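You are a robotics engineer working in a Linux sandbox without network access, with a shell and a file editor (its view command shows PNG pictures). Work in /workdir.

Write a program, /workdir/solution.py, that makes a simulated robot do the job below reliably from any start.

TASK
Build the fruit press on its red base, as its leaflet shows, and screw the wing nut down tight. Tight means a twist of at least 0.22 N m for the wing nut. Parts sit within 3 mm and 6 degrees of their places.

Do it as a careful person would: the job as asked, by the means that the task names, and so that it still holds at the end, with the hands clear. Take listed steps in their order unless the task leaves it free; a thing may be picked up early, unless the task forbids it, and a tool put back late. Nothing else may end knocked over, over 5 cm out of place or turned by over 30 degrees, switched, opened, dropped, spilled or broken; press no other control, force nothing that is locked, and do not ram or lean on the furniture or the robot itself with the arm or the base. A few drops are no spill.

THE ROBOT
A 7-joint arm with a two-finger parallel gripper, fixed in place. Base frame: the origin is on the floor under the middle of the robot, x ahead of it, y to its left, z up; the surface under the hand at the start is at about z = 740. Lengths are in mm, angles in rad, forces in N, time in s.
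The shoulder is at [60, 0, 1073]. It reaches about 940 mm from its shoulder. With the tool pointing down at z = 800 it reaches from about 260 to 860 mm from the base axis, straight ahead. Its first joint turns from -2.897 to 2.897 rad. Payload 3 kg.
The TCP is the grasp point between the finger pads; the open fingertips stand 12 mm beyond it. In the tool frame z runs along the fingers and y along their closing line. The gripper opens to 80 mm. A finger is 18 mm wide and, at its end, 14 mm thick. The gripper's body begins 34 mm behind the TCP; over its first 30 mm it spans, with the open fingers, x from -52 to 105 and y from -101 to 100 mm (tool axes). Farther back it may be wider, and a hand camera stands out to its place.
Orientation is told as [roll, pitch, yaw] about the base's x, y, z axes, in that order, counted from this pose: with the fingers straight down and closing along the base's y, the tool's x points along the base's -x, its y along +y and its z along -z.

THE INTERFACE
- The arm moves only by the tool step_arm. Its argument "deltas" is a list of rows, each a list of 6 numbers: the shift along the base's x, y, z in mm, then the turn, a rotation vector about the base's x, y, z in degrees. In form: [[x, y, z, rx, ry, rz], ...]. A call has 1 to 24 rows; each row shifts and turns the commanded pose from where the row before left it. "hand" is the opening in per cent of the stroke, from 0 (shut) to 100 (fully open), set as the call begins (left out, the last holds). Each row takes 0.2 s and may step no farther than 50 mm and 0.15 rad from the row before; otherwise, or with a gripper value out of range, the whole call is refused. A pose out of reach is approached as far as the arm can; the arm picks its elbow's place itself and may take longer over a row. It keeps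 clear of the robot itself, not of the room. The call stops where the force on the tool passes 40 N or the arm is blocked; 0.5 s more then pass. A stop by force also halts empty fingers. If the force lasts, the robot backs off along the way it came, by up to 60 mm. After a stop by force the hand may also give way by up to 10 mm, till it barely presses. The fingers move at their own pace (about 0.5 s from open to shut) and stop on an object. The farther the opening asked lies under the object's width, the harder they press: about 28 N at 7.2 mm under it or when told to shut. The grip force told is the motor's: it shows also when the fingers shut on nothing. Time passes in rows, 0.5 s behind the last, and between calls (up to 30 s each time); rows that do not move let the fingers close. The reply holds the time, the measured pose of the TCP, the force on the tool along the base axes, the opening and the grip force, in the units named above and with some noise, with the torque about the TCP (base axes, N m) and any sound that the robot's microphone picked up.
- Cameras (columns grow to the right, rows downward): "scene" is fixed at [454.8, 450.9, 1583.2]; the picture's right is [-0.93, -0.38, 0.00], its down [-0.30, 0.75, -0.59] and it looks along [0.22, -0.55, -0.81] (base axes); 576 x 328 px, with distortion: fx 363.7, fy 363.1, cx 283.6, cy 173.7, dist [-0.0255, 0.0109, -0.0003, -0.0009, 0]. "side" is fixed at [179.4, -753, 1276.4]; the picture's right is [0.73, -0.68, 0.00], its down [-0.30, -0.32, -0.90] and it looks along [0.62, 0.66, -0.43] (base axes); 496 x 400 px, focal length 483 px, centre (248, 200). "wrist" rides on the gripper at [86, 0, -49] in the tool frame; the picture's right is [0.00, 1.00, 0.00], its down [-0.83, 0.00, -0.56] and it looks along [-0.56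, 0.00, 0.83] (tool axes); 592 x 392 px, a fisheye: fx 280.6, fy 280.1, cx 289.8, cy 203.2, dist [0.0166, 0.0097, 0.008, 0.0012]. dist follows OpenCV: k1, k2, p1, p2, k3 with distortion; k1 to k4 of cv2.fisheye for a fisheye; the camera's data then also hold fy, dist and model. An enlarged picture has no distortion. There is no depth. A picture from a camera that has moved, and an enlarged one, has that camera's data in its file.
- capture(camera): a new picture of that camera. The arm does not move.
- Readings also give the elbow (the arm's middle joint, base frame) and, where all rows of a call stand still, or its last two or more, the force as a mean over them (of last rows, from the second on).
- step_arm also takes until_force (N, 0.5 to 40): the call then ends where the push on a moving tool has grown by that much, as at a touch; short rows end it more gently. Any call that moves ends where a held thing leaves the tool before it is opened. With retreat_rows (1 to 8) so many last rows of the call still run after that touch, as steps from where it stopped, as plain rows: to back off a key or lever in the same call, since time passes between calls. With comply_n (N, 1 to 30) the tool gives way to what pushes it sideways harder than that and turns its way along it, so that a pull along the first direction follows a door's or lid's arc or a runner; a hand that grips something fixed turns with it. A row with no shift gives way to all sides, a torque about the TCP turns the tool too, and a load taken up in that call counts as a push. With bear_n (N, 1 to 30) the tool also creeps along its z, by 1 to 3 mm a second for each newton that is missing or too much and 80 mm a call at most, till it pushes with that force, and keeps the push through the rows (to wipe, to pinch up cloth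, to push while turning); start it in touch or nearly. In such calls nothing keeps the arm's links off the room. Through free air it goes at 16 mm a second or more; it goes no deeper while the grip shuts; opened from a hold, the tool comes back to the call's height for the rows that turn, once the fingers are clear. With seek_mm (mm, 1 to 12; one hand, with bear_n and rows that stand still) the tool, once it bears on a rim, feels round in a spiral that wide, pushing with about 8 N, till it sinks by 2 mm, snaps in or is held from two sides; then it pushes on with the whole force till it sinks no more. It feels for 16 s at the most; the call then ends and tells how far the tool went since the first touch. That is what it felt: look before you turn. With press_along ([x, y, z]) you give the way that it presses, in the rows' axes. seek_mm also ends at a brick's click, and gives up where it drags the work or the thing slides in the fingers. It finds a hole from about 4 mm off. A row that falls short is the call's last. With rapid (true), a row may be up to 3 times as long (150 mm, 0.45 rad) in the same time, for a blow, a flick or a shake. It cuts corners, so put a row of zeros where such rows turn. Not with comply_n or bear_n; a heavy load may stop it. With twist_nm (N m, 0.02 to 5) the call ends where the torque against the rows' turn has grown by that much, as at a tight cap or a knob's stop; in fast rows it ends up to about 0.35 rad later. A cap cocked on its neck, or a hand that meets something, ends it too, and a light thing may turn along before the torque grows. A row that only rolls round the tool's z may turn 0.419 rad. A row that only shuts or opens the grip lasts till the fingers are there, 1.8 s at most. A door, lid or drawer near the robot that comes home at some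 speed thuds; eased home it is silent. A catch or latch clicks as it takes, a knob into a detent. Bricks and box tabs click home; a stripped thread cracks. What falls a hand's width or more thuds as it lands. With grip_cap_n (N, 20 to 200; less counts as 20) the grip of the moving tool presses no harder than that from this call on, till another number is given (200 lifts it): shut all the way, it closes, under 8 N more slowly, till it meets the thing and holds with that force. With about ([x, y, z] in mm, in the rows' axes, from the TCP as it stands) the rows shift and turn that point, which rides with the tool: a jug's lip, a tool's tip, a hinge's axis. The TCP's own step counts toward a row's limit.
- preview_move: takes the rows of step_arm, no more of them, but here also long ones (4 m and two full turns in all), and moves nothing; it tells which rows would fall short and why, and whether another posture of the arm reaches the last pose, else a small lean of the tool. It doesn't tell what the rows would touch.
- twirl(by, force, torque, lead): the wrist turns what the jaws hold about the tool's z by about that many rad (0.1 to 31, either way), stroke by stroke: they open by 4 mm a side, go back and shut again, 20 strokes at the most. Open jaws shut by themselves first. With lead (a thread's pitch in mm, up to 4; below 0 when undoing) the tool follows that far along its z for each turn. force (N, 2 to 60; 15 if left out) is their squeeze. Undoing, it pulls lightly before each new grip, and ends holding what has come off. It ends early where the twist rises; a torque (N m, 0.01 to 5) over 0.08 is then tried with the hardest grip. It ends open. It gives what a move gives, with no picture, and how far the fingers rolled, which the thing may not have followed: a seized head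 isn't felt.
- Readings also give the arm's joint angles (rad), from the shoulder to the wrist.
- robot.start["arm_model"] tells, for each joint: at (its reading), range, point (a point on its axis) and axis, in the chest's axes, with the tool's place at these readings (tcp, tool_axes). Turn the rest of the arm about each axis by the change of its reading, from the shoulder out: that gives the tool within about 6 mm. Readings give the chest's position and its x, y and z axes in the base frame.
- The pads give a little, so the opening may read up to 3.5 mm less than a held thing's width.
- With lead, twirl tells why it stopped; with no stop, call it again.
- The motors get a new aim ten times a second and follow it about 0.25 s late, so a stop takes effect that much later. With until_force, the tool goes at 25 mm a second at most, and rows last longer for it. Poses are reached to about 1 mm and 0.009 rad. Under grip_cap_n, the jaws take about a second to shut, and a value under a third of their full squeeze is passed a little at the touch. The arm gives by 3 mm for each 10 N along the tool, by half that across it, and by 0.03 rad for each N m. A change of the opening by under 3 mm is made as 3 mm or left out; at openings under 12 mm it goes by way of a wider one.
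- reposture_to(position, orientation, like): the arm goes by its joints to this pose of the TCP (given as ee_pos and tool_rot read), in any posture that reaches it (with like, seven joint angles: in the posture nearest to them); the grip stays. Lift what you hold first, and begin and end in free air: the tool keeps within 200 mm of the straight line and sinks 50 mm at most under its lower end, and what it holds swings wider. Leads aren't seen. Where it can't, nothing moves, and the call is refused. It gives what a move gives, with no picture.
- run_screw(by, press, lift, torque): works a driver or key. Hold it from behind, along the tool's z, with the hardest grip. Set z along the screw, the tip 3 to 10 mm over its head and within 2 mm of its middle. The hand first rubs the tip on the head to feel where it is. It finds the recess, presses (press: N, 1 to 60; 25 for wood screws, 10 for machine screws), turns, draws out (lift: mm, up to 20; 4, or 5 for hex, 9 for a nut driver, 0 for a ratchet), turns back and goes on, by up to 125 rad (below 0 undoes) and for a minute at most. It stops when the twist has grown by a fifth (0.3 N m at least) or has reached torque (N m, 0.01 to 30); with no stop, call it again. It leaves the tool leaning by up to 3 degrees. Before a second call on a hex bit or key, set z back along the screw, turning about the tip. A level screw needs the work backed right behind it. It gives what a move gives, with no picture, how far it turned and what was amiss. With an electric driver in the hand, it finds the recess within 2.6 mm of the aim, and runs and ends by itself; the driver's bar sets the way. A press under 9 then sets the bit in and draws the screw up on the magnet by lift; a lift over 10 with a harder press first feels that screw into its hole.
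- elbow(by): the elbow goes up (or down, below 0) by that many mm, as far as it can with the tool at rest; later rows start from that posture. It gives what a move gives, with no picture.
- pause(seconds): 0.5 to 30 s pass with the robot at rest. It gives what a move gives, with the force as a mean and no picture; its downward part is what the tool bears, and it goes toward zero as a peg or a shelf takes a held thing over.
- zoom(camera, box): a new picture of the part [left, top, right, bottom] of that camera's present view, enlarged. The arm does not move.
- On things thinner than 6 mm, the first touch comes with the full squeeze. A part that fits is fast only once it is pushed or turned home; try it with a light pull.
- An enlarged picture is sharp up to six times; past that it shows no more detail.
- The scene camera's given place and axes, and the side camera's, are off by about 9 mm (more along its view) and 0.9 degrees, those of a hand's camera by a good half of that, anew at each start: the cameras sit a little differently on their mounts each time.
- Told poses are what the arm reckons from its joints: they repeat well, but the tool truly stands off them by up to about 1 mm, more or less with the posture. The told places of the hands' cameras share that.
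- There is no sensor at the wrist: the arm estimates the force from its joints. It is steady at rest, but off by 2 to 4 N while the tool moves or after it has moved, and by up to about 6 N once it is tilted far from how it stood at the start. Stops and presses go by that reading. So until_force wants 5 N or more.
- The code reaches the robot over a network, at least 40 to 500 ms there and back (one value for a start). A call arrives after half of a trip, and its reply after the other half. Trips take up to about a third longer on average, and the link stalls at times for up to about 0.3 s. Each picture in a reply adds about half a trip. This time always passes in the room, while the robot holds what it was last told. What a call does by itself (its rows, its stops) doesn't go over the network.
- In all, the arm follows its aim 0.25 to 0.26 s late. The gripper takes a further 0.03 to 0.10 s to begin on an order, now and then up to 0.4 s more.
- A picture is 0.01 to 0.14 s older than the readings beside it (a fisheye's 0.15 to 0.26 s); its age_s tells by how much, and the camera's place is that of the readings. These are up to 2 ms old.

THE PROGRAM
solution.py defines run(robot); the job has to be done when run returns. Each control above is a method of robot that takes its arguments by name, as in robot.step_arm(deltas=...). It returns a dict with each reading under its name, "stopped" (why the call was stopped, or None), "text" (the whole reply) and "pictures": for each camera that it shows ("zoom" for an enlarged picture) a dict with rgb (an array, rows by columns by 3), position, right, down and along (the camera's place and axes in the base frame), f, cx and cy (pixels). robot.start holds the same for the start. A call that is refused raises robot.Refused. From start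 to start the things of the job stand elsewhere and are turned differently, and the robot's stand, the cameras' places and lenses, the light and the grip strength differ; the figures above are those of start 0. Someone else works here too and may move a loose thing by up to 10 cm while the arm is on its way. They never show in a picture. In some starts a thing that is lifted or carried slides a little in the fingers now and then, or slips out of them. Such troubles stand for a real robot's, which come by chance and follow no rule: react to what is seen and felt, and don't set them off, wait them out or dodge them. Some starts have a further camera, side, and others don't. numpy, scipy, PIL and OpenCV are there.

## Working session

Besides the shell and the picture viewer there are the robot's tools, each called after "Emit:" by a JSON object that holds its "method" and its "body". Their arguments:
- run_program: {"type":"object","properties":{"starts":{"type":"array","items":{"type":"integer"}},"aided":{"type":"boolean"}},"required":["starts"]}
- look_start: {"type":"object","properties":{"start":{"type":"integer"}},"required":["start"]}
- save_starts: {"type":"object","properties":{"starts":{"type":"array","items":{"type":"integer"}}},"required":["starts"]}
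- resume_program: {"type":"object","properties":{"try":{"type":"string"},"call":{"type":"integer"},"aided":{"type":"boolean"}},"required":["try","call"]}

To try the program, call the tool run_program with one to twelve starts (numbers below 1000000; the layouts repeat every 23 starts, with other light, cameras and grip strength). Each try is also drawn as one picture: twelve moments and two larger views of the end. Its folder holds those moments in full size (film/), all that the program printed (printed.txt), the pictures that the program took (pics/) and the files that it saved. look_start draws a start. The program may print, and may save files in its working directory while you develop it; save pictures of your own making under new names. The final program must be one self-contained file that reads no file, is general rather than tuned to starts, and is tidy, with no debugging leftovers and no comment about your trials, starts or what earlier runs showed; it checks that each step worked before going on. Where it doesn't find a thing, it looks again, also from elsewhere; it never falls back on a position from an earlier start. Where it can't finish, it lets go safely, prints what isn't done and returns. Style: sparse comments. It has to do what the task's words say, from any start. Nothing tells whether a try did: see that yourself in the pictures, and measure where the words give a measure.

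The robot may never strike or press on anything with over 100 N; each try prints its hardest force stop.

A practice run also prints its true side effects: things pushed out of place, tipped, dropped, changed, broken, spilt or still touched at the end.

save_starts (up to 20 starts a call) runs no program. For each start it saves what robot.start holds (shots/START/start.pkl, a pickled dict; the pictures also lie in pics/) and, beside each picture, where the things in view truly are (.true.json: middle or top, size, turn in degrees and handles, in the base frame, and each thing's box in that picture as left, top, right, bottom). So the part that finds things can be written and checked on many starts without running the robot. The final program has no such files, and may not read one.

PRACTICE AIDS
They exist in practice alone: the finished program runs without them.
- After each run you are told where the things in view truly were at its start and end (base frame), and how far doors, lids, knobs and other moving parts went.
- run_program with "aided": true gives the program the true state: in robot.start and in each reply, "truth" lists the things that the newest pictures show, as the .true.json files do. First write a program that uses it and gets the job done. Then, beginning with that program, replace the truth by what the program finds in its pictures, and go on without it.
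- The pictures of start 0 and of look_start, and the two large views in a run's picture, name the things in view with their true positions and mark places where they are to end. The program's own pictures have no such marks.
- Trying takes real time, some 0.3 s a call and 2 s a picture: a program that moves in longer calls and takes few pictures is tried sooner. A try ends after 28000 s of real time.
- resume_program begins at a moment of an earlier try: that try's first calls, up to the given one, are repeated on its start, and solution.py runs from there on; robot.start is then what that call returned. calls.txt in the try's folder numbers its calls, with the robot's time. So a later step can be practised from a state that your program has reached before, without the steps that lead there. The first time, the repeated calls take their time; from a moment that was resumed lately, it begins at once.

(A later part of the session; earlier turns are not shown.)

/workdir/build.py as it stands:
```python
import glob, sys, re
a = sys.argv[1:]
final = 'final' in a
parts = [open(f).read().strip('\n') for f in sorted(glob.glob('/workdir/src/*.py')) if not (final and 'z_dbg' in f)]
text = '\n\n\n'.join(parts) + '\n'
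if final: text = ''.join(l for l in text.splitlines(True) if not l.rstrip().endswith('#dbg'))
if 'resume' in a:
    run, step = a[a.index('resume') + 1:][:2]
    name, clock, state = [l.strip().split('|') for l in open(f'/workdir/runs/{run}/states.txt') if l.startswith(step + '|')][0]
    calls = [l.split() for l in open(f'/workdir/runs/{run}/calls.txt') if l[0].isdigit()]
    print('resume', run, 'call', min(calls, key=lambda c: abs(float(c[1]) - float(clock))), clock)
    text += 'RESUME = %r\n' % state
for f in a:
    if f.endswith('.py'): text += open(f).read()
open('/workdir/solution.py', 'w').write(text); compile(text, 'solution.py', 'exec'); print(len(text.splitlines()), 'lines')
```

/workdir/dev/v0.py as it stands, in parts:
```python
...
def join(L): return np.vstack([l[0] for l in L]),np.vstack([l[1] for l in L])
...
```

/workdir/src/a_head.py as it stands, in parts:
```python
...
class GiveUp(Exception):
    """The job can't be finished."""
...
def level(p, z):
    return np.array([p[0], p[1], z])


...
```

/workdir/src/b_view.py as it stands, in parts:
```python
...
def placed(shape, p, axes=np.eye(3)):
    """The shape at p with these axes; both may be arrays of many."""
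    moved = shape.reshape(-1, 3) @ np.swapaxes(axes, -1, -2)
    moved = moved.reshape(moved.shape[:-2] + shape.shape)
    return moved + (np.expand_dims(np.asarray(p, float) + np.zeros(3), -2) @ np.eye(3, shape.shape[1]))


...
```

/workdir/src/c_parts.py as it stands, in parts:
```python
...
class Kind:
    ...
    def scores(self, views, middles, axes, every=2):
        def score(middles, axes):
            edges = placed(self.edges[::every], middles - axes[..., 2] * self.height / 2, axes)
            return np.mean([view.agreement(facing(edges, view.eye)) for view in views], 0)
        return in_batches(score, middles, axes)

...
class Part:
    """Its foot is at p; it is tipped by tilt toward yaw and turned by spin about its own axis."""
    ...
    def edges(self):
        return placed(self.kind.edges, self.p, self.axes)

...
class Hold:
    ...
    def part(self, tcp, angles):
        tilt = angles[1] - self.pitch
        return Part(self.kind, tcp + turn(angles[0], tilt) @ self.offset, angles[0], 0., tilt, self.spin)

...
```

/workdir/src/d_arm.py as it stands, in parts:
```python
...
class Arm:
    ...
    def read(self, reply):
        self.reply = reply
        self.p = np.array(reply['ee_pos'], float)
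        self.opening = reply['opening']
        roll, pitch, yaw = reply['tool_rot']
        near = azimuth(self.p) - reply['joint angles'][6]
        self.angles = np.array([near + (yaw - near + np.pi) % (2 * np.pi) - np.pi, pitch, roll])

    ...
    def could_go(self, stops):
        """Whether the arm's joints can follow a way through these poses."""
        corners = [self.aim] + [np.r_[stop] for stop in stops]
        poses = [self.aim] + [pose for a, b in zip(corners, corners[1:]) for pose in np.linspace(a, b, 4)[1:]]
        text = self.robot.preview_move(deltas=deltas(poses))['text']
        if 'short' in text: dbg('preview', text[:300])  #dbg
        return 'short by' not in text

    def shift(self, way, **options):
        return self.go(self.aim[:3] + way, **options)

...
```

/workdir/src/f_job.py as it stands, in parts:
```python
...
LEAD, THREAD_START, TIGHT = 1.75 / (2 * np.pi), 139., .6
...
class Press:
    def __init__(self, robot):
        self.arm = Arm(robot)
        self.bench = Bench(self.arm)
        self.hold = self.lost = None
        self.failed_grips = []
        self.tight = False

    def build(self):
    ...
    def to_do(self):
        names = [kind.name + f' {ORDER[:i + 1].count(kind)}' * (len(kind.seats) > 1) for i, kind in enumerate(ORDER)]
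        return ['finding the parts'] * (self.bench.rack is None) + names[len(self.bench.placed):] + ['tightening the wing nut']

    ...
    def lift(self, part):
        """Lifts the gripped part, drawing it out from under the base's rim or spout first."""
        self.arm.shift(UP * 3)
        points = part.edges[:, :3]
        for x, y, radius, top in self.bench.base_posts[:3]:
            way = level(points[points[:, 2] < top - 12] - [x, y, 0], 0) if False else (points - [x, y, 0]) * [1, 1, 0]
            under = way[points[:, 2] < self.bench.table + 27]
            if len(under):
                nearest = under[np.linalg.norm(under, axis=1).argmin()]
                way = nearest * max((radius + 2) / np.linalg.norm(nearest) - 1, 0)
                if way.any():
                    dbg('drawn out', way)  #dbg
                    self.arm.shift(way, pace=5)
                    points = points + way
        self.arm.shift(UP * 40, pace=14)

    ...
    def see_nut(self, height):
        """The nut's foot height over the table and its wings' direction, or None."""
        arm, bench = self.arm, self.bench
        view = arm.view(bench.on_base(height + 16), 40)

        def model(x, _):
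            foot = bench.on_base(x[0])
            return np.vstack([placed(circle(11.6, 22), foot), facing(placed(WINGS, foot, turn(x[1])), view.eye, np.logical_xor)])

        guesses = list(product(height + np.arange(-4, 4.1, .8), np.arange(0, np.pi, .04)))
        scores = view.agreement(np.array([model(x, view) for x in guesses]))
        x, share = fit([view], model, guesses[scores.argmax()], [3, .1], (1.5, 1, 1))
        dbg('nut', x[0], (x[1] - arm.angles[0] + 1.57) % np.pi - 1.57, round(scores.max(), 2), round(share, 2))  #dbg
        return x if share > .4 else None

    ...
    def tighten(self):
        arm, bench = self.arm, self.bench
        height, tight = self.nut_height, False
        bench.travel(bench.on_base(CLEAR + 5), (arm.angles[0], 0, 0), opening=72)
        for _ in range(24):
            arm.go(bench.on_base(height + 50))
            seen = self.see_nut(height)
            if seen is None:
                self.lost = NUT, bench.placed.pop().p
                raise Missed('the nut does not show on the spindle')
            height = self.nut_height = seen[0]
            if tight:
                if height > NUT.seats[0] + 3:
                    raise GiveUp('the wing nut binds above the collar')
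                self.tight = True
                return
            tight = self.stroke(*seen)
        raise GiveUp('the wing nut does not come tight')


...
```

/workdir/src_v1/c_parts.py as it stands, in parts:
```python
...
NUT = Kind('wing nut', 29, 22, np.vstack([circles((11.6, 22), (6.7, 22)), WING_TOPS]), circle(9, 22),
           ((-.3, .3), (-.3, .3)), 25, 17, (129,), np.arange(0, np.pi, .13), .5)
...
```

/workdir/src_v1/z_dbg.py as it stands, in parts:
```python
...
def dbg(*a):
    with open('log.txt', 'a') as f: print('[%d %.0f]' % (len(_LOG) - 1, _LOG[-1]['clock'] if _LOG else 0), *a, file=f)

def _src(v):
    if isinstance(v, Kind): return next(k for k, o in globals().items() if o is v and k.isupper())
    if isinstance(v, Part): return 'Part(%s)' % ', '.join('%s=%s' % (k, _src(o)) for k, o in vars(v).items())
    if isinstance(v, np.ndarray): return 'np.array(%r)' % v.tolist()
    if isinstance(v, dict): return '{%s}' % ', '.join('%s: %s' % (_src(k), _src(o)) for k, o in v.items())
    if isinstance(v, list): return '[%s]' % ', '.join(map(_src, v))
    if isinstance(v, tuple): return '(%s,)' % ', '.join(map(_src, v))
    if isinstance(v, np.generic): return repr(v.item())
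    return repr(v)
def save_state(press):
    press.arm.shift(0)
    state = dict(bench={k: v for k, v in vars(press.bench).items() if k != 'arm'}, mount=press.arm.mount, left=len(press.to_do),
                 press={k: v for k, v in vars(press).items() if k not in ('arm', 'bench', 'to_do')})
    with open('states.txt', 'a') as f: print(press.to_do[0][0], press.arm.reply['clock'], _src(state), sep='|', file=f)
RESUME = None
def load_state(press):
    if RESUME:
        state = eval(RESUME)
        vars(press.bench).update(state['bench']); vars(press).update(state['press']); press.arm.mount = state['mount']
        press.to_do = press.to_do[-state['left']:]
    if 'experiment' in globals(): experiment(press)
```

```bash
cd /workdir; python3 - <<'E'
import re
def sub(f, a, b, n=1):
    s = open(f).read(); assert s.count(a) >= 1, (f, a); open(f, 'w').write(s.replace(a, b) if n == 0 else s.replace(a, b, n))
f = 'src/f_job.py'
sub(f, "        self.failed_grips = []\n        self.tight = False\n", "        self.failed_grips = []\n        self.nut_height, self.tight = THREAD_START + 1, False\n")
sub(f, "return x if share > .4 else None", "return x if scores.max() > .4 and share > .2 else None")
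sub(f, """        points = part.edges[:, :3]
        for x, y, radius, top in self.bench.base_posts[:3]:
            way = level(points[points[:, 2] < top - 12] - [x, y, 0], 0) if False else (points - [x, y, 0]) * [1, 1, 0]
            under = way[points[:, 2] < self.bench.table + 27]
            if len(under):
                nearest = under[np.linalg.norm(under, axis=1).argmin()]
                way = nearest * max((radius + 2) / np.linalg.norm(nearest) - 1, 0)
                if way.any():
                    dbg('drawn out', way)  #dbg
                    self.arm.shift(way, pace=5)
                    points = points + way
""", """        low = part.edges[part.edges[:, 2] < self.bench.table + 27, :2]
        for *middle, radius, _ in self.bench.base_posts[:3] * bool(len(low)):
            nearest = min(low - middle, key=np.linalg.norm)
            way = nearest * ((radius + 2) / np.linalg.norm(nearest) - 1)
            if way @ nearest > 0:
                dbg('drawn out', way)  #dbg
                self.arm.shift(np.r_[way, 0], pace=5)
                low += way
""")
sub(f, """                self.lost = NUT, bench.placed.pop().p
""", """                self.lost, self.nut_height = (NUT, bench.placed.pop().p), THREAD_START + 1
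""")
f = 'src/z_dbg.py'
sub(f, """    if isinstance(v, Part): return 'Part(%s)' % ', '.join('%s=%s' % (k, _src(o)) for k, o in vars(v).items())""",
"""    if isinstance(v, (Part, Hold)): return '%s(%s)' % (type(v).__name__, ', '.join('%s=%s' % (k, _src(o)) for k, o in vars(v).items()))""")
sub(f, "mount=press.arm.mount, left=len(press.to_do),", "mount=press.arm.mount,")
sub(f, "if k not in ('arm', 'bench', 'to_do')})", "if k not in ('arm', 'bench')})")
sub(f, "print(press.to_do[0][0], ", "print(press.to_do()[0], ")
sub(f, "        press.to_do = press.to_do[-state['left']:]\n", "")
sub(f, "    if isinstance(v, tuple): return '(%s,)' % ', '.join(map(_src, v))", "    if isinstance(v, tuple): return '(%s)' % ''.join(_src(o) + ', ' for o in v)")
E
cat > dev/x_prev.py <<'E'


def experiment(press):
    arm = press.arm
    for rows in ([[10,0,0,0,0,0]], [[300,0,0,0,0,0],[300,0,0,0,0,0],[300,0,0,0,0,0]], [[0,0,0,0,0,120],[0,0,0,0,0,120]], [[0,0,0,0,0,-120],[0,0,0,0,0,-120]], [[0,0,0,0,0,0],[0,0,-100,0,0,0]], [[0,0,0,0,80,0],[0,0,0,0,60,0]]):
        r = arm.robot.preview_move(deltas=rows)
        print(rows, {k: v for k, v in r.items() if k != 'text'}.keys(), r['text'][:700])
    raise GiveUp('x')
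E
python3 build.py dev/x_prev.py
```

```text
1467 lines
```

Emit:
{"method": "run_program", "body": {"starts": [0]}}

```text
start 0: the program ran to its end; ended at 2 s after 7 calls; force stops 0; side effects: none; picture: runs/026_start0/film.png
truly, at the start (base frame, mm): oak stave middle [815.0, 196.0, 788.0], turned 178.0 degrees; oak stave middle [813.0, 158.0, 788.0], turned 178.0 degrees; oak stave middle [812.0, 120.0, 788.0], turned 178.0 degrees; oak stave middle [810.0, 82.0, 788.0], turned 178.0 degrees; oak stave middle [809.0, 44.0, 788.0], turned 178.0 degrees; oak stave middle [861.0, 194.0, 788.0], turned 178.0 degrees; oak stave middle [859.0, 156.0, 788.0], turned 178.0 degrees; oak stave middle [858.0, 118.0, 788.0], turned 178.0 degrees; oak stave middle [856.0, 80.0, 788.0], turned 178.0 degrees; oak stave middle [855.0, 42.0, 788.0], turned 178.0 degrees; strainer plate middle [650.0, -193.0, 748.0], turned 86.0 degrees; pressing plate middle [857.0, -177.0, 753.0], turned 155.0 degrees; pressing block middle [656.0, -312.0, 752.0], turned 166.0 degrees; pressing block middle [689.0, -455.0, 752.0], turned -137.0 degrees; thrust collar middle [796.0, -443.0, 744.0], turned -31.0 degrees; top hoop middle [622.0, -3.0, 746.0], turned 141.0 degrees
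truly, at the end (base frame, mm): oak stave middle [815.0, 196.0, 788.0], turned 178.0 degrees; oak stave middle [813.0, 158.0, 788.0], turned 178.0 degrees; oak stave middle [812.0, 120.0, 788.0], turned 178.0 degrees; oak stave middle [810.0, 82.0, 788.0], turned 178.0 degrees; oak stave middle [809.0, 44.0, 788.0], turned 178.0 degrees; oak stave middle [861.0, 194.0, 788.0], turned 178.0 degrees; oak stave middle [859.0, 156.0, 788.0], turned 178.0 degrees; oak stave middle [858.0, 118.0, 788.0], turned 178.0 degrees; oak stave middle [856.0, 80.0, 788.0], turned 178.0 degrees; oak stave middle [855.0, 42.0, 788.0], turned 178.0 degrees; strainer plate middle [650.0, -193.0, 748.0], turned 86.0 degrees; pressing plate middle [857.0, -177.0, 753.0], turned 155.0 degrees; pressing block middle [656.0, -312.0, 752.0], turned 166.0 degrees; pressing block middle [689.0, -455.0, 752.0], turned -137.0 degrees; thrust collar middle [796.0, -443.0, 744.0], turned -31.0 degrees; top hoop middle [622.0, -3.0, 746.0], turned 141.0 degrees
[[10, 0, 0, 0, 0, 0]] dict_keys(['stopped', 'every row is in reach', 'pictures']) every row is in reach
[[300, 0, 0, 0, 0, 0], [300, 0, 0, 0, 0, 0], [300, 0, 0, 0, 0, 0]] dict_keys(['stopped', 'would fall short', 'pictures']) would fall short: row 2, 3 (row 2: the arm is stretched; short by 239.0 mm and 0.0 rad; no clear posture reaches the last pose from here)
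[[0, 0, 0, 0, 0, 120], [0, 0, 0, 0, 0, 120]] dict_keys(['stopped', 'would fall short', 'pictures']) would fall short: row 2 (row 2: joint 2, 7 at its end (1 is at the shoulder); short by 2.0 mm and 0.175 rad; another posture of the arm reaches the last pose)
[[0, 0, 0, 0, 0, -120], [0, 0, 0, 0, 0, -120]] dict_keys(['stopped', 'would fall short', 'pictures']) would fall short: row 2 (row 2: joint 2, 7 at its end (1 is at the shoulder); short by 1.0 mm and 0.419 rad; another posture of the arm reaches the last pose)
[[0, 0, 0, 0, 0, 0], [0, 0, -100, 0, 0, 0]] dict_keys(['stopped', 'every row is in reach', 'pictures']) every row is in reach
[[0, 0, 0, 0, 80, 0], [0, 0, 0, 0, 60, 0]] dict_keys(['stopped', 'every row is in reach', 'pictures']) every row is in reach
Stopped: x. Not done: finding the parts, strainer, stave 1, stave 2, stave 3, stave 4, stave 5, stave 6, stave 7, stave 8, stave 9, stave 10, pressing plate, top hoop, pressing block 1, pressing block 2, thrust collar, wing nut, tightening the wing nut
```

```bash
cd /workdir; python3 - <<'E'
s=open('src/d_arm.py').read()
s=s.replace("return 'short by' not in text","return 'fall short' not in text")
open('src/d_arm.py','w').write(s)
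E
python3 build.py
```

```text
1459 lines
```

Emit:
{"method": "run_program", "body": {"starts": [1,3,9]}}

```text
start 1: the program ran to its end; ended at 1251 s after 794 calls; force stops 0; side effects: none; picture: runs/027_start1/film.png
truly, at the start (base frame, mm): oak stave middle [688.0, 187.0, 788.0], turned 145.0 degrees; oak stave middle [666.0, 156.0, 788.0], turned 145.0 degrees; oak stave middle [644.0, 124.0, 788.0], turned 145.0 degrees; oak stave middle [622.0, 93.0, 788.0], turned 145.0 degrees; oak stave middle [600.0, 62.0, 788.0], turned 145.0 degrees; oak stave middle [726.0, 160.0, 788.0], turned 145.0 degrees; oak stave middle [704.0, 129.0, 788.0], turned 145.0 degrees; oak stave middle [682.0, 98.0, 788.0], turned 145.0 degrees; oak stave middle [660.0, 67.0, 788.0], turned 145.0 degrees; oak stave middle [638.0, 36.0, 788.0], turned 145.0 degrees; strainer plate middle [379.0, -283.0, 748.0], turned -81.0 degrees; pressing plate middle [558.0, -309.0, 753.0], turned -76.0 degrees; pressing block middle [655.0, -457.0, 752.0], turned -127.0 degrees; pressing block middle [717.0, -210.0, 752.0], turned -154.0 degrees; thrust collar middle [518.0, -473.0, 744.0], turned -103.0 degrees; top hoop middle [407.0, -99.0, 746.0], turned 172.0 degrees
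truly, at the end (base frame, mm): oak stave middle [596.0, -194.0, 812.0], turned -107.0 degrees; oak stave middle [564.0, -150.0, 812.0], turned -180.0 degrees; oak stave middle [624.0, -194.0, 812.0], turned -72.0 degrees; oak stave middle [573.0, -123.0, 812.0], turned 144.0 degrees; oak stave middle [624.0, -106.0, 812.0], turned 71.0 degrees; oak stave middle [647.0, -123.0, 812.0], turned -144.0 degrees; oak stave middle [647.0, -177.0, 812.0], turned -36.0 degrees; oak stave middle [596.0, -106.0, 812.0], turned 108.0 degrees; oak stave middle [656.0, -150.0, 812.0], turned 180.0 degrees; oak stave middle [573.0, -177.0, 812.0], turned -144.0 degrees; strainer plate middle [610.0, -150.0, 778.0], turned -60.0 degrees; pressing plate middle [610.0, -150.0, 799.0], turned -54.0 degrees; pressing block middle [610.0, -150.0, 848.0], turned -113.0 degrees; pressing block middle [610.0, -150.0, 824.0], turned 175.0 degrees; thrust collar middle [610.0, -150.0, 864.0], turned -74.0 degrees; top hoop middle [611.0, -149.0, 853.0], turned 168.0 degrees
pressing plate: it is not where it was seen; trying again
top hoop: it does not go into its place; trying again
top hoop: it does not go into its place; trying again
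top hoop: it does not go into its place; trying again
The press is built and its wing nut is tight.

start 3: the program ran to its end; ended at 593 s after 540 calls; force stops 0; side effects: none; picture: runs/027_start3/film.png
truly, at the start (base frame, mm): oak stave middle [733.0, 220.0, 788.0], turned 159.0 degrees; oak stave middle [719.0, 185.0, 788.0], turned 159.0 degrees; oak stave middle [706.0, 149.0, 788.0], turned 159.0 degrees; oak stave middle [692.0, 114.0, 788.0], turned 159.0 degrees; oak stave middle [678.0, 78.0, 788.0], turned 159.0 degrees; oak stave middle [776.0, 204.0, 788.0], turned 159.0 degrees; oak stave middle [762.0, 168.0, 788.0], turned 159.0 degrees; oak stave middle [749.0, 133.0, 788.0], turned 159.0 degrees; oak stave middle [735.0, 97.0, 788.0], turned 159.0 degrees; oak stave middle [721.0, 62.0, 788.0], turned 159.0 degrees; strainer plate middle [572.0, -151.0, 748.0], turned -153.0 degrees; pressing plate middle [569.0, -324.0, 753.0], turned -99.0 degrees; pressing block middle [809.0, -204.0, 752.0], turned -65.0 degrees; pressing block middle [782.0, -304.0, 752.0], turned -103.0 degrees; thrust collar middle [797.0, -415.0, 744.0], turned -9.0 degrees; top hoop middle [531.0, -6.0, 746.0], turned -42.0 degrees
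truly, at the end (base frame, mm): oak stave middle [664.0, -100.0, 812.0], turned 180.0 degrees; oak stave middle [696.0, -56.0, 812.0], turned 107.0 degrees; oak stave middle [673.0, -127.0, 812.0], turned -144.0 degrees; oak stave middle [725.0, -56.0, 812.0], turned 72.0 degrees; oak stave middle [756.0, -100.0, 812.0], turned 0.0 degrees; oak stave middle [747.0, -73.0, 812.0], turned -144.0 degrees; oak stave middle [747.0, -127.0, 812.0], turned -36.0 degrees; oak stave middle [696.0, -144.0, 812.0], turned -109.0 degrees; oak stave middle [724.0, -143.0, 812.0], turned -72.0 degrees; oak stave middle [673.0, -73.0, 812.0], turned 144.0 degrees; strainer plate middle [710.0, -100.0, 778.0], turned -142.0 degrees; pressing plate middle [710.0, -100.0, 799.0], turned -78.0 degrees; pressing block middle [809.0, -204.0, 752.0], turned -65.0 degrees; pressing block middle [782.0, -304.0, 752.0], turned -103.0 degrees; thrust collar middle [797.0, -415.0, 744.0], turned -9.0 degrees; top hoop middle [520.0, -46.0, 746.0], turned -48.0 degrees
top hoop: it does not go into its place; trying again
top hoop: it does not go into its place; trying again
top hoop: it does not go into its place; trying again
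top hoop: it does not go into its place; trying again
top hoop: it does not go into its place; trying again
Stopped: top hoop failed again and again. Not done: top hoop, pressing block 1, pressing block 2, thrust collar, wing nut, tightening the wing nut

start 9: the program ran to its end; ended at 667 s after 552 calls; force stops 0; side effects: none; picture: runs/027_start9/film.png
truly, at the start (base frame, mm): oak stave middle [687.0, 279.0, 788.0], turned -160.0 degrees; oak stave middle [700.0, 243.0, 788.0], turned -160.0 degrees; oak stave middle [713.0, 207.0, 788.0], turned -160.0 degrees; oak stave middle [726.0, 172.0, 788.0], turned -160.0 degrees; oak stave middle [739.0, 136.0, 788.0], turned -160.0 degrees; oak stave middle [730.0, 294.0, 788.0], turned -160.0 degrees; oak stave middle [743.0, 259.0, 788.0], turned -160.0 degrees; oak stave middle [756.0, 223.0, 788.0], turned -160.0 degrees; oak stave middle [769.0, 187.0, 788.0], turned -160.0 degrees; oak stave middle [782.0, 151.0, 788.0], turned -160.0 degrees; strainer plate middle [499.0, -78.0, 748.0], turned -53.0 degrees; pressing plate middle [707.0, -175.0, 753.0], turned 39.0 degrees; pressing block middle [394.0, -144.0, 752.0], turned 179.0 degrees; pressing block middle [687.0, -398.0, 752.0], turned -104.0 degrees; thrust collar middle [766.0, -35.0, 744.0], turned 36.0 degrees; top hoop middle [527.0, 209.0, 746.0], turned -78.0 degrees
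truly, at the end (base frame, mm): oak stave middle [706.0, -50.0, 812.0], turned 0.0 degrees; oak stave middle [674.0, -6.0, 812.0], turned 72.0 degrees; oak stave middle [622.0, -23.0, 813.0], turned 144.0 degrees; oak stave middle [623.0, -77.0, 812.0], turned -144.0 degrees; oak stave middle [674.0, -94.0, 813.0], turned -72.0 degrees; oak stave middle [646.0, -6.0, 812.0], turned 108.0 degrees; oak stave middle [614.0, -50.0, 812.0], turned -180.0 degrees; oak stave middle [646.0, -94.0, 812.0], turned -108.0 degrees; oak stave middle [697.0, -77.0, 812.0], turned -36.0 degrees; oak stave middle [697.0, -23.0, 812.0], turned -144.0 degrees; strainer plate middle [660.0, -50.0, 778.0], turned -42.0 degrees; pressing plate middle [659.0, -50.0, 799.0], turned 63.0 degrees; pressing block middle [659.0, -50.0, 824.0], turned -155.0 degrees; pressing block middle [660.0, -50.0, 848.0], turned -78.0 degrees; thrust collar middle [766.0, -35.0, 744.0], turned 36.0 degrees; top hoop middle [660.0, -49.0, 854.0], turned -113.0 degrees
strainer: it is not where it was seen; trying again
top hoop: it does not go into its place; trying again
top hoop: it does not go into its place; trying again
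Stopped: there is no way to grip the thrust collar. Not done: thrust collar, wing nut, tightening the wing nut
```

```bash
cd /workdir; cat runs/027_start1/log.txt | cut -c1-220 | grep -v "^\S* \S* base" | sed -n '1,30p;68,200p'
```

```text
[8 49] calibrated [ 610.53 -150.17  740.07    0.     -1.13   -2.27    2.33    0.34   -0.01    0.18] 0.8609050445103857 8
[16 86] stock [('hoop', [407.8, -99.0], 0.96), ('plate', [558.2, -308.6], 0.87), ('strainer', [380.2, -283.5], 0.94), ('block', [716.9, -208.5], 0.97), ('block', [655.1, -455.1], 0.95), ('collar', [518.8, -473.2], 0.97),
[17 101] rack [663.59 111.11 740.07] 2.5326673022407142 0.85781187
[17 101] grip strainer 460 [  0.   0. -18.] 0.0 -10.96 [ 380.2  -283.46  758.07] [-0.61  0.    0.  ] 38 20.0
[18 110] last look [-0.49  0.3  -0.  ] 0.88
[19 128] held strainer [-0.19  0.    0.27] 0.5 deg 0.81
[19 128] release [ 611.1 -149.9  868.7] 50.3 of 49.7
[20 143] seat strainer [ 0.64 -0.62 -2.21] 0.89 0.8 [-0.01 -0.  ]
[20 143] stave [601.26  61.93 745.77] [-0.61  0.    0.  ] pocket 1.26 -1.88
[21 148] last look [-0.24  0.15  0.  ] 0.91
[22 165] held stave [0.58 0.   0.02] -0.3 deg 0.97
[22 165] release [ 625.  -105.5  864.1] 3.0 of 10.5
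[23 177] seat stave [0.14 0.36 1.44] 0.88 0.8 [0.29 0.63]
[23 177] stave [622.99  93.1  745.77] [-0.61  0.    0.  ] pocket 2.51 -0.63
[24 183] last look [0.19 0.36 0.  ] 0.68
[25 198] held stave [-0.72  0.    0.95] 0.2 deg 0.92
[25 198] release [ 573.5 -123.8  864.2] 2.6 of 9.8
[26 210] seat stave [-0.32 -0.02  1.18] 0.94 0.93 [0.42 0.91]
[26 210] stave [638.99  35.62 745.77] [-0.61  0.    0.  ] pocket 3.77 0.63
[27 215] last look [-0.49 -0.01  0.  ] 0.97
[28 232] held stave [-0.66  0.    0.95] 0.7 deg 0.82
[28 232] release [ 573.6 -176.9  857.4] 8.5 of 8.5
[29 244] seat stave [-0.32  0.08  1.46] 0.85 0.84 [0.33 0.85]
[29 244] stave [644.73 124.27 745.77] [-0.61  0.    0.  ] pocket 5.03 1.89
[30 253] last look [0.21 0.34 0.  ] 0.71
[31 271] held stave [-0.11  0.    0.64] -0.1 deg 0.86
[31 271] release [ 625.2 -193.9  856.3] 10.2 of 9.7
[32 283] seat stave [-0.86  1.52 -1.65] 0.74 0.76 [0.23 0.58]
[32 283] stave [660.72  66.79 745.77] [-0.61  0.    0.  ] pocket 0.0 0.0
[33 294] last look [ 0.07 -0.11  0.  ] 1.0
[62 630] seat pressing plate [-0.11  0.18  0.89] 0.72 0.6 [0.16 0.12]
[62 630] grip top hoop 582 [  0.  -46.5 -17. ] 0.0 -10.95 [419.8  -54.09 757.07] [-0.26  0.    0.  ] 36 20.0
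[63 637] last look [-0.9   0.31  0.  ] 0.7
[64 655] held top hoop [-0.45  0.   -0.38] 0.6 deg 0.78
[64 655] MISSED top hoop it does not go into its place
[64 655] set down [ 445.53 -290.17  757.08] [-0.65  0.01  0.  ] 0.0
[65 670] held top hoop [ 0.07  0.   -0.07] -0.1 deg 0.82
[65 670] down at 0.9460370781972642 [ 417.79 -327.04  740.07]
[65 670] grip top hoop 936 [ -0.  -46.5 -17. ] 0.0 -11.0 [ 445.76 -289.89  757.07] [-0.65  0.    0.  ] 36 20.0
[66 685] last look [ 0.24  1.06 -0.01] 0.79
[67 701] held top hoop [-0.36  0.    0.07] 0.2 deg 0.76
[67 701] MISSED top hoop it does not go into its place
[67 701] set down [ 445.53 -290.17  757.03] [-0.65  0.    0.  ] 0.0
[68 716] held top hoop [-1.13  0.   -0.02] 0.6 deg 0.80
[68 716] down at 0.3438669633403606 [ 416.86 -327.17  740.07]
[68 716] grip top hoop 936 [ -0.  -46.5 -17. ] 0.0 -11.0 [ 444.83 -290.02  757.07] [-0.65  0.    0.  ] 36 20.0
[69 731] last look [ 0.46  1.   -0.02] 0.78
[70 747] held top hoop [-0.87  0.    0.  ] 0.8 deg 0.82
[70 747] MISSED top hoop it does not go into its place
[70 747] set down [ 445.53 -290.17  757.1 ] [-0.65  0.01  0.  ] 0.0
[71 763] held top hoop [ 0.1  0.  -0.1] 0.1 deg 0.86
[71 763] down at 0.20172040297825333 [ 416.98 -326.74  740.07]
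[71 763] grip top hoop 936 [ -0.  -46.5 -17. ] 0.0 -11.0 [ 444.95 -289.58  757.07] [-0.65  0.    0.  ] 36 20.0
[72 778] last look [ 0.36  0.91 -0.01] 0.8
[73 795] held top hoop [-1.87  0.    0.1 ] 1.0 deg 0.80
[73 795] release [ 624.1 -105.1  870.6] 1.2 of 1.5
[74 809] seat top hoop [1.01 0.71 0.04] 0.9 0.96 [0.64 0.01]
[74 809] grip pressing block 2 [  0.     0.   -19.84] 0.1 -3.2 [ 716.86 -208.47  759.91] [0.27 0.1  0.  ] 64 2.82
[75 822] last look [ 0.65 -1.45 -0.03] 0.71
[76 838] held pressing block [0.17 0.   0.03] 0.1 deg 0.90
[76 838] release [ 611.  -149.6  875.3] 46.2 of 47.4
[77 853] seat pressing block [ 0.37  0.3  -1.47] 0.79 0.76 [0.2  0.28]
[77 853] grip pressing block 342 [  0.   0. -19.] 0.0 -10.95 [ 655.11 -455.1   759.07] [-0.52  0.    0.  ] 64 20.0
[78 860] last look [ 0.83 -1.77 -0.02] 0.81
[79 878] held pressing block [-0.14  0.   -0.11] 0.3 deg 0.92
[79 878] release [ 610.8 -149.6  873. ] 48.1 of 47.8
[80 893] seat pressing block [-0.56  0.24  2.96] 0.61 0.74 [0.03 0.03]
[80 893] grip thrust collar 452 [  0.   0. -14.] 0.0 -10.99 [ 518.77 -473.23  754.07] [-0.78  0.    0.  ] 46 20.0
[81 900] last look [0.14 0.5  0.03] 0.7
[82 916] held thrust collar [-0.1   0.    0.05] 0.2 deg 0.92
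[82 916] release [ 610.8 -149.9  874.7] 40.9 of 41.5
[83 931] seat thrust collar [-0.4   0.16  1.52] 0.58 0.66 [0.13 0.72]
[83 931] grip wing nut 96 [  0.   0. -17.] 0.0 -10.78 [421.78  73.88 757.07] [0.74 0.   0.  ] 41 20.0
[84 937] last look [ 0.38  0.78 -0.05] 0.79
[85 954] held wing nut [-0.23  0.    0.18] 0.6 deg 0.73
[85 954] release [ 610.7 -150.1  896.8] 22.4 of 32.5
[86 970] nut 139.355805598451 0.008418977289847307 0.82 0.74
[86 970] stroke [ 610.3 -150.1  893.8] 4.87 [0.0, -0.1, 0.23] False
[87 990] nut 137.95371091582342 -0.027842382075420558 0.78 0.75
[87 990] stroke [ 610.9 -150.4  891.2] 3.11 [-0.17, -0.05, 0.03] False
[88 1007] nut 136.7316457747524 0.021623420214965217 0.75 0.61
[88 1007] stroke [ 610.6 -151.1  889.9] 3.17 [0.0, -0.03, -0.08] False
[89 1025] nut 136.15116912708828 -0.021280099602997593 0.76 0.68
[89 1025] stroke [ 610.5 -151.   891.3] 3.12 [0.09, 0.13, 0.12] False
[90 1043] nut 135.13165597784456 -0.0015038210267277474 0.74 0.63
[90 1043] stroke [ 610.6 -150.1  890.1] 3.13 [0.01, 0.02, 0.25] False
[91 1061] nut 134.54615069982236 -0.00454278973038913 0.67 0.68
[91 1061] stroke [ 610.4 -149.7  889.6] 3.14 [0.11, -0.04, 0.18] False
[92 1079] nut 133.5374309411204 -0.017228293989153043 0.72 0.63
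[92 1079] stroke [ 611.  -149.4  888.6] 3.13 [0.05, 0.16, 0.1] False
[93 1097] nut 132.6099933417492 -0.00486592904370986 0.73 0.67
[93 1097] stroke [ 611.  -150.9  888. ] 3.14 [0.0, 0.06, 0.12] False
[94 1115] nut 131.78775808566343 -0.003525549469907352 0.64 0.53
[94 1115] stroke [ 610.8 -150.4  887.1] 3.14 [0.06, 0.04, -0.09] False
[95 1132] nut 131.11594382899872 -0.016999155989150472 0.69 0.6
[95 1132] stroke [ 610.6 -149.4  885.6] 3.13 [-0.04, -0.08, -0.1] False
[96 1152] nut 129.82977847691257 0.006343583113263884 0.56 0.46
[96 1152] stroke [ 610.6 -149.8  885.3] 3.1 [-0.03, 0.01, -0.07] False
[97 1201] nut 128.97941754626336 -0.006232866795386149 0.59 0.44
[97 1201]   rest [0.32, 0.31, 0.62]
[97 1201] stroke [ 610.8 -150.4  884.6] 2.7 [0.12, -0.01, 0.03] True
[98 1248] nut 128.44246064685316 0.6534679401891978 0.7 0.74
```

```bash
cd /workdir; sed -n '1,/def see_nut/p' src_v1/f_job.py | head -190; grep -h -B3 -A2 "top hoop" runs/023_start{1,2,4,5}/log.txt | cut -c1-150 | grep -v stock | head -50
```

```text
# ---------------------------------------------------------------- the job

PITCHES = 0., -.1, .1, -.2, .2, -.3, .3, -.4, .4, -.5
LEAD, THREAD_START, TIGHT = 1.75 / (2 * np.pi), 139., .6
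ROUND_ABOUT = [(0, 0)] + [tuple(r * heading(a)[:2]) for r in (1.6, 3.2) for a in np.arange(6) * 1.05 + r]


class Press:
    def __init__(self, robot):
        self.arm = Arm(robot)
        self.bench = Bench(self.arm)
        self.filled = []

    def build(self):
        self.to_do = [('find the parts', self.find_parts), ('strainer', lambda: self.fit_ring(STRAINER))]
        self.to_do += [(f'stave {n + 1}', self.fit_stave) for n in range(10)]
        self.to_do += [(kind.name, lambda kind=kind: self.fit_ring(kind)) for kind in (PLATE, HOOP, BLOCK, BLOCK, COLLAR, NUT)]
        self.to_do += [('tighten the wing nut', self.tighten)]
        load_state(self)  #dbg
        while self.to_do:
            name, step = self.to_do[0]
            save_state(self)  #dbg
            for _ in range(6):
                try:
                    step()
                    break
                except Missed as why:
                    print(f'{name}: {why}; trying again')
                    self.arm.rise(self.bench.table + CLEAR)
                    if isinstance(why, Dropped):
                        self.bench.look_round(why.where)
            else:
                raise GiveUp(f'{name} failed again and again')
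            self.to_do.pop(0)

    def find_parts(self):
        bench = self.bench
        self.arm.rise(bench.table + 330)
        if bench.base is None:
            bench.find_base()
        for attempt in range(3):
            bench.survey(attempt)
            if bench.rack is not None:
                return
        raise GiveUp('the rack of staves was not found')

    # ------------------------------------------------------------ in the hand

    def holds(self, kind):
        return -3.5 < self.arm.opening - kind.width < 2

    def inspect(self, hold):
        """Measures how the part now sits in the fingers."""
        arm, kind = self.arm, hold.kind
        if not self.holds(kind):
            raise Dropped(arm.p)
        middle = arm.p + turn(arm.angles[0]) @ (hold.offset * [1, 1, .45])
        seen, share = hold.measured(arm.view(middle, max(kind.radius + 15, kind.height * .7)))
        dbg('held', kind.name, seen.offset - hold.offset, '%.1f deg %.2f' % (57.3 * (seen.pitch - hold.pitch), share))  #dbg
        return seen if share > .5 else hold

    def insert(self, hold, yaw, mouth, seat, hover, enough):
        """Lowers the held part through mouth, as near to its seat as the hand gets, and lets go."""
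        arm, bench = self.arm, self.bench
        bench.travel(hold.tcp(mouth + UP * hover, yaw), (yaw, hold.pitch, 0), hang=-hold.offset[2])
        for asides in ROUND_ABOUT[:1], ROUND_ABOUT[:7], ROUND_ABOUT:
            hold = self.inspect(hold)
            angles, top = (yaw, hold.pitch, 0), hold.tcp(mouth + UP * 4, yaw)
            arm.go(top + UP * (hover - 4), angles)
            arm.go(top + UP * 6)
            depth = top[2] - bench.lowest(hold.tcp(seat, yaw), angles, hold.kind.width + 4.5)
            if arm.feel_in(top, depth, min(4 + enough, depth - 1), asides):
                dbg('release', arm.p, '%.1f of %.1f' % (top[2] - 4 - arm.p[2], depth - 4))  #dbg
                if not self.holds(hold.kind):
                    raise Dropped(arm.p)
                arm.grip(arm.opening + 4.5)
                arm.shift(UP * 16, pace=8)
                return
            arm.go(top + UP * (hover - 4))
        raise GiveUp(f'the {hold.kind.name} does not go into its place')

    # ------------------------------------------------------------ parts that go over the spindle

    def plan_grip(self, part):
        """The TCP's place, the hand's angles and the opening that take the part with the most room."""
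        bench, kind = self.bench, part.kind
        posts, options = bench.posts(skip=[part]), []
        yaws = yaws_like(part.yaw, np.pi, part.p) if kind is NUT else yaws_like(azimuth(part.p), np.pi / 12, part.p)
        for yaw, pitch, aside in product(yaws, PITCHES, (-46.5, 46.5) if kind is HOOP else (0,)):
            p, angles = part.p + turn(yaw) @ [0, aside, kind.grip_height + dip(pitch) - 12], (yaw, pitch, 0.)
            if reachable(p, angles) and reachable(level(p, bench.table + CLEAR), angles):
                outward = np.abs(hand_points(p, angles, 0)[:, 1] - bench.base.p[1]).max()
                for play in (16, 8):
                    room = bench.room(p, angles, kind.width + play, posts)
                    cost = (14 * abs(pitch) + .4 * abs(yaw - azimuth(p)) - min(room, 9) - play / 8
                            + max(outward - 480, 0) / 15 + 20 * (room < 2))
                    options.append((cost, room, p, angles, kind.width + play))
        if not options:
            raise GiveUp(f'the {kind.name} is out of reach')
        dbg('grip', kind.name, *(np.round(v, 2) for v in min(options, key=lambda option: option[0])))  #dbg
        return min(options, key=lambda option: option[0])[2:]

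    def fetch(self, kind):
        arm, bench = self.arm, self.bench
        part = bench.locate(kind)
        p, angles, opening = self.plan_grip(part)
        bench.travel(p + UP * 30, angles, opening=opening)
        view = arm.view(part.p + UP * kind.height / 2, kind.radius + 12)
        x, share = fit([view], lambda x, _: placed(kind.shape, level(x, bench.table), turn(x[2])),
                       [*part.p[:2], part.yaw], [3, 3, .1])
        dbg('last look', x - [*part.p[:2], part.yaw], round(share, 2))  #dbg
        bench.loose.remove(part)
        foot = level(x, bench.table)
        p = p + foot - part.p
        if share > .45:
            arm.go(level(p, arm.aim[2] - 6))
            if arm.go(p, pace=5, until_force=7):
                arm.grip(0)
                if self.holds(kind):
                    hold = Hold(kind, (foot - arm.p) @ turn(arm.angles[0]), arm.angles[1])
                    hold.offset[1] = round(hold.offset[1] / 46.5) * 46.5
                    self.lift(Part(kind, foot))
                    return hold
                arm.grip(opening)
        arm.rise(bench.table + 100)
        bench.look_round(part.p)
        raise Missed('it could not be taken where it was last seen')

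    def lift(self, part):
        """Lifts the gripped part, drawing it out from under the base's rim or spout first."""
        self.arm.shift(UP * 3)
        for x, y, radius, top in self.bench.fixed[1:4]:
            overlap = radius + part.kind.radius + 2 - apart(part.p, (x, y))
            if overlap > 0:
                way = overlap * level(part.p - [x, y, 0], 0) / apart(part.p, (x, y))
                dbg('drawn out', way)  #dbg
                self.arm.shift(way, pace=5)
                part.p = part.p + way
        self.arm.shift(UP * 40, pace=14)

    def fit_ring(self, kind):
        arm, bench = self.arm, self.bench
        seat = kind.seats[-bench.wanted[kind]]
        hold = self.fetch(kind)
        mouth = bench.on_base(POCKET_FLOOR + STAVE.height if kind is HOOP else TIP)
        hover, enough = (60, -4) if kind is HOOP else (14, 10)
        self.insert(hold, self.spindle_yaw(hold), mouth, bench.on_base(seat + .5), hover, enough)
        arm.rise(bench.table + CLEAR)
        bench.wanted[kind] -= 1
        if kind is HOOP:
            bench.fixed += posts_of(Part(HOOP, bench.on_base(seat)))
        if kind is not NUT:
            self.check_seat(kind, seat)

    def spindle_yaw(self, hold):
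        bench = self.bench
        for swing in sorted(np.arange(-6, 11) * .3, key=abs):
            yaw = azimuth(bench.base.p) + swing
            if all(reachable(hold.tcp(bench.on_base(TIP + 45), yaw), (yaw, hold.pitch + more, 0)) for more in (-.05, .05)):
                return yaw
        raise GiveUp('the spindle is out of reach')

    def check_seat(self, kind, seat):
        bench = self.bench
        foot = bench.on_base(seat)
        view = bench.look(foot + UP * kind.height, kind.radius + 15, TIP + 130 - seat, self.arm.angles[0], .3)
        x, share = fit([view], lambda x, _: placed(kind.shape, x), foot, [.1, .1, 4], (2, 1, 1))
        dbg('seat', kind.name, x - foot, round(share, 2), view.colour(placed(kind.face, x)[:, :3]))  #dbg

    # ------------------------------------------------------------ staves

    def plan_stave(self):
        """The next stave and pocket, with the hand's angles at both. Every other pocket is filled first."""
        bench, options = self.bench, []
        free = [k for k in range(10) if k not in self.filled]
        lone = [k for k in free if not self.filled or (k - self.filled[0]) % 2 == 0]
        depth = 14 if lone else 9
        for stave in bench.racked:
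            mates = [other for other in bench.racked if other is not stave and apart(other.p, stave.p) < 42]
            if len(mates) > 1:
                continue
            posts = bench.posts(skip=bench.racked)
            for yaw, pitch in product(yaws_like(stave.yaw, np.pi, stave.p), PITCHES[:7]):
                p, angles = stave.p + UP * (STAVE.height + 12 * np.cos(pitch) - depth), (yaw, pitch, 0.)
                if not (reachable(p, angles) and reachable(level(p, bench.table + CLEAR), angles)):
                    continue
                room = bench.room(p, angles, 26, posts)
                hold = Hold(STAVE, stave.p - p, pitch)
                for k in lone or free:
                    floor, outward = bench.pocket(k)
[53 473] held pressing plate [ 0.9   0.22 -0.09] 0.9 deg 0.86
[53 473] release [609.7 148.9 868.7] 59.4 of 59.0
[54 489] seat pressing plate [-0.03 -0.15  0.33] 0.64 [0.3  0.29]
[54 489] grip top hoop -10.96 71.35 [420.7  311.2  756.82] [0.61 0.   0.  ] 36
[55 494] last look [-0.51  0.59  0.01] 0.72
[56 508] held top hoop [0.34 0.55 0.36] 0.3 deg 0.78
[56 508] release [598.2 193.7 869.5] 1.0 of 0.5
[57 520] seat top hoop [ 0.3  -0.2  -0.18] 0.92 [ 0.57 -0.01]
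[57 520] grip pressing block -11.0 222.61 [ 527.22 -155.74  758.82] [-0.32  0.    0.  ] 64
[58 525] last look [-1.75  2.79 -0.03] 0.76
--
[51 396] held pressing plate [ 1.13 -0.25 -0.42] 1.0 deg 0.84
[51 396] release [609.3 250.2 869.8] 58.3 of 58.5
[52 409] seat pressing plate [ 0.12 -0.05  2.36] 0.74 [0.16 0.15]
[52 409] grip top hoop -10.97 78.07 [495.46 570.26 756.93] [0.98 0.   0.  ] 36
[53 415] last look [-0.51 -0.92  0.01] 0.67
[54 426] held top hoop [-0.17 -0.52  0.32] 0.9 deg 0.74
[54 426] release [628.8 208.3 870.2] 0.5 of 0.5
[55 436] seat top hoop [0.16 0.23 0.17] 0.87 [ 0.63 -0.01]
[55 436] grip pressing block -10.9 22.16 [555.98  98.11 758.93] [0.46 0.   0.  ] 64
[56 442] last look [1.82 0.35 0.02] 0.77grep: runs/023_start1/log.txt: No such file or directory
grep: runs/023_start2/log.txt: No such file or directory
```

```bash
cd /workdir; cat runs/027_start1/log.txt | cut -c1-260 | sed -n '/pressing plate/,/seat pressing plate/p' | head -20; echo; cat runs/027_start9/log.txt | cut -c1-260 | sed -n '9,22p;/seat top hoop/,$p'
```

```text
[50 502] grip pressing plate 390 [  0.   0. -26.] 0.0 -10.99 [ 558.18 -308.59  766.07] [-0.53  0.    0.  ] 46 10.89
[51 514] last look [-0.65  2.74  0.02] 0.05
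[51 514] MISSED pressing plate it is not where it was seen
[59 579] examined pressing plate [ 523.38 -359.92  753.07] [(array([ 523.3, -360.2,  753.3]), np.float64(0.01), np.float64(0.81)), (array([ 523.3, -360.2,  753.3]), np.float64(0.01), np.float64(0.82)), (array([ 522.9, -360.4,  750.5]), np.float64(3.05), np.flo
[59 579] found pressing plate [ 523.36 -360.1   740.07] 1.8268876455738365 0.0 0.0 0.822922751457722
[59 579] grip pressing plate 512 [  0.   0. -26.] 0.0 -10.95 [ 523.36 -360.1   766.07] [-0.79  0.    0.  ] 46 20.0
[60 598] last look [-0.06 -0.02  0.  ] 0.94
[61 614] held pressing plate [0.13 0.   0.14] 0.4 deg 0.89
[61 614] release [ 611.3 -150.3  869.1] 59.1 of 58.9
[62 630] seat pressing plate [-0.11  0.18  0.89] 0.72 0.6 [0.16 0.12]

[8 38] calibrated [660.   -49.04 740.28   0.    -0.64  -7.61   2.03   0.03   0.41   0.45] 0.8282640949554896 8
[16 69] stock [('hoop', [526.6, 209.3], 0.96), ('plate', [706.1, -174.9], 0.89), ('strainer', [499.3, -77.4], 0.89), ('block', [395.7, -142.6], 0.97), ('block', [687.3, -397.8], 0.96), ('collar', [766.2, -33.8], 0.98), ('nut', [533.3, 22.3], 0.78)]
[17 83] rack [734.17 215.58 740.28] 0.3482305122001216 0.65485126
[17 83] grip strainer 360 [  0.   0. -18.] 0.0 -10.98 [499.25 -77.41 758.28] [-0.12  0.    0.  ] 38 20.0
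[18 89] last look [0.23 0.19 0.  ] 0.24
[18 89] MISSED strainer it is not where it was seen
[26 147] examined strainer [ 516.62 -134.09  748.28] [(array([ 516.8, -134.2,  748.5]), np.float64(0.0), np.float64(0.8)), (array([ 516.8, -134.2,  748.5]), np.float64(0.0), np.float64(0.81)), (array([ 516.7, -133.8,  747.4]), np.float64(3.04), np.float64(0.39
[26 147] found strainer [ 516.81 -134.23  740.28] -1.5896802849216802 0.0 0.0 0.8141449635446247
[26 147] grip strainer 374 [  0.   0. -18.] 0.0 -11.0 [ 516.81 -134.23  758.28] [-0.28  0.    0.  ] 38 12.0
[27 164] last look [ 0.4  -0.07  0.03] 0.84
[28 176] held strainer [-0.08  0.    0.15] 0.2 deg 0.71
[28 176] release [660.4 -49.4 869.8] 50.8 of 51.1
[29 189] seat strainer [ 0.51 -0.35 -3.54] 0.91 0.73 [-0.01 -0.01]
[29 189] stave [686.62 279.17 745.98] [0.35 0.   0.  ] pocket 0.0 3.14
[71 606] seat top hoop [ 0.23 -0.14 -0.29] 0.89 0.98 [ 0.45 -0.04]
[71 606] grip pressing block 380 [  0.   0. -19.] 0.0 -10.95 [ 395.66 -142.6   759.28] [-0.53  0.    0.  ] 64 20.0
[72 610] last look [-0.63 -1.57  0.03] 0.79
[73 623] held pressing block [ 0.39  0.   -0.21] -0.1 deg 0.92
[73 623] release [659.8 -49.1 873.3] 48.2 of 48.0
[74 636] seat pressing block [-0.98 -0.16  2.06] 0.6 0.54 [0.17 0.22]
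[74 636] grip pressing block 368 [  0.   0. -19.] 0.0 -10.98 [ 687.32 -397.83  759.28] [-0.52  0.    0.  ] 64 20.0
[75 641] last look [-0.08  0.04 -0.08] 0.74
[76 654] held pressing block [ 0.57  0.   -0.36] 0.3 deg 0.93
[76 654] release [659.8 -48.9 873.1] 47.9 of 47.4
[77 666] seat pressing block [-0.75 -0.27  2.42] 0.61 0.7 [-0.    0.01]
```

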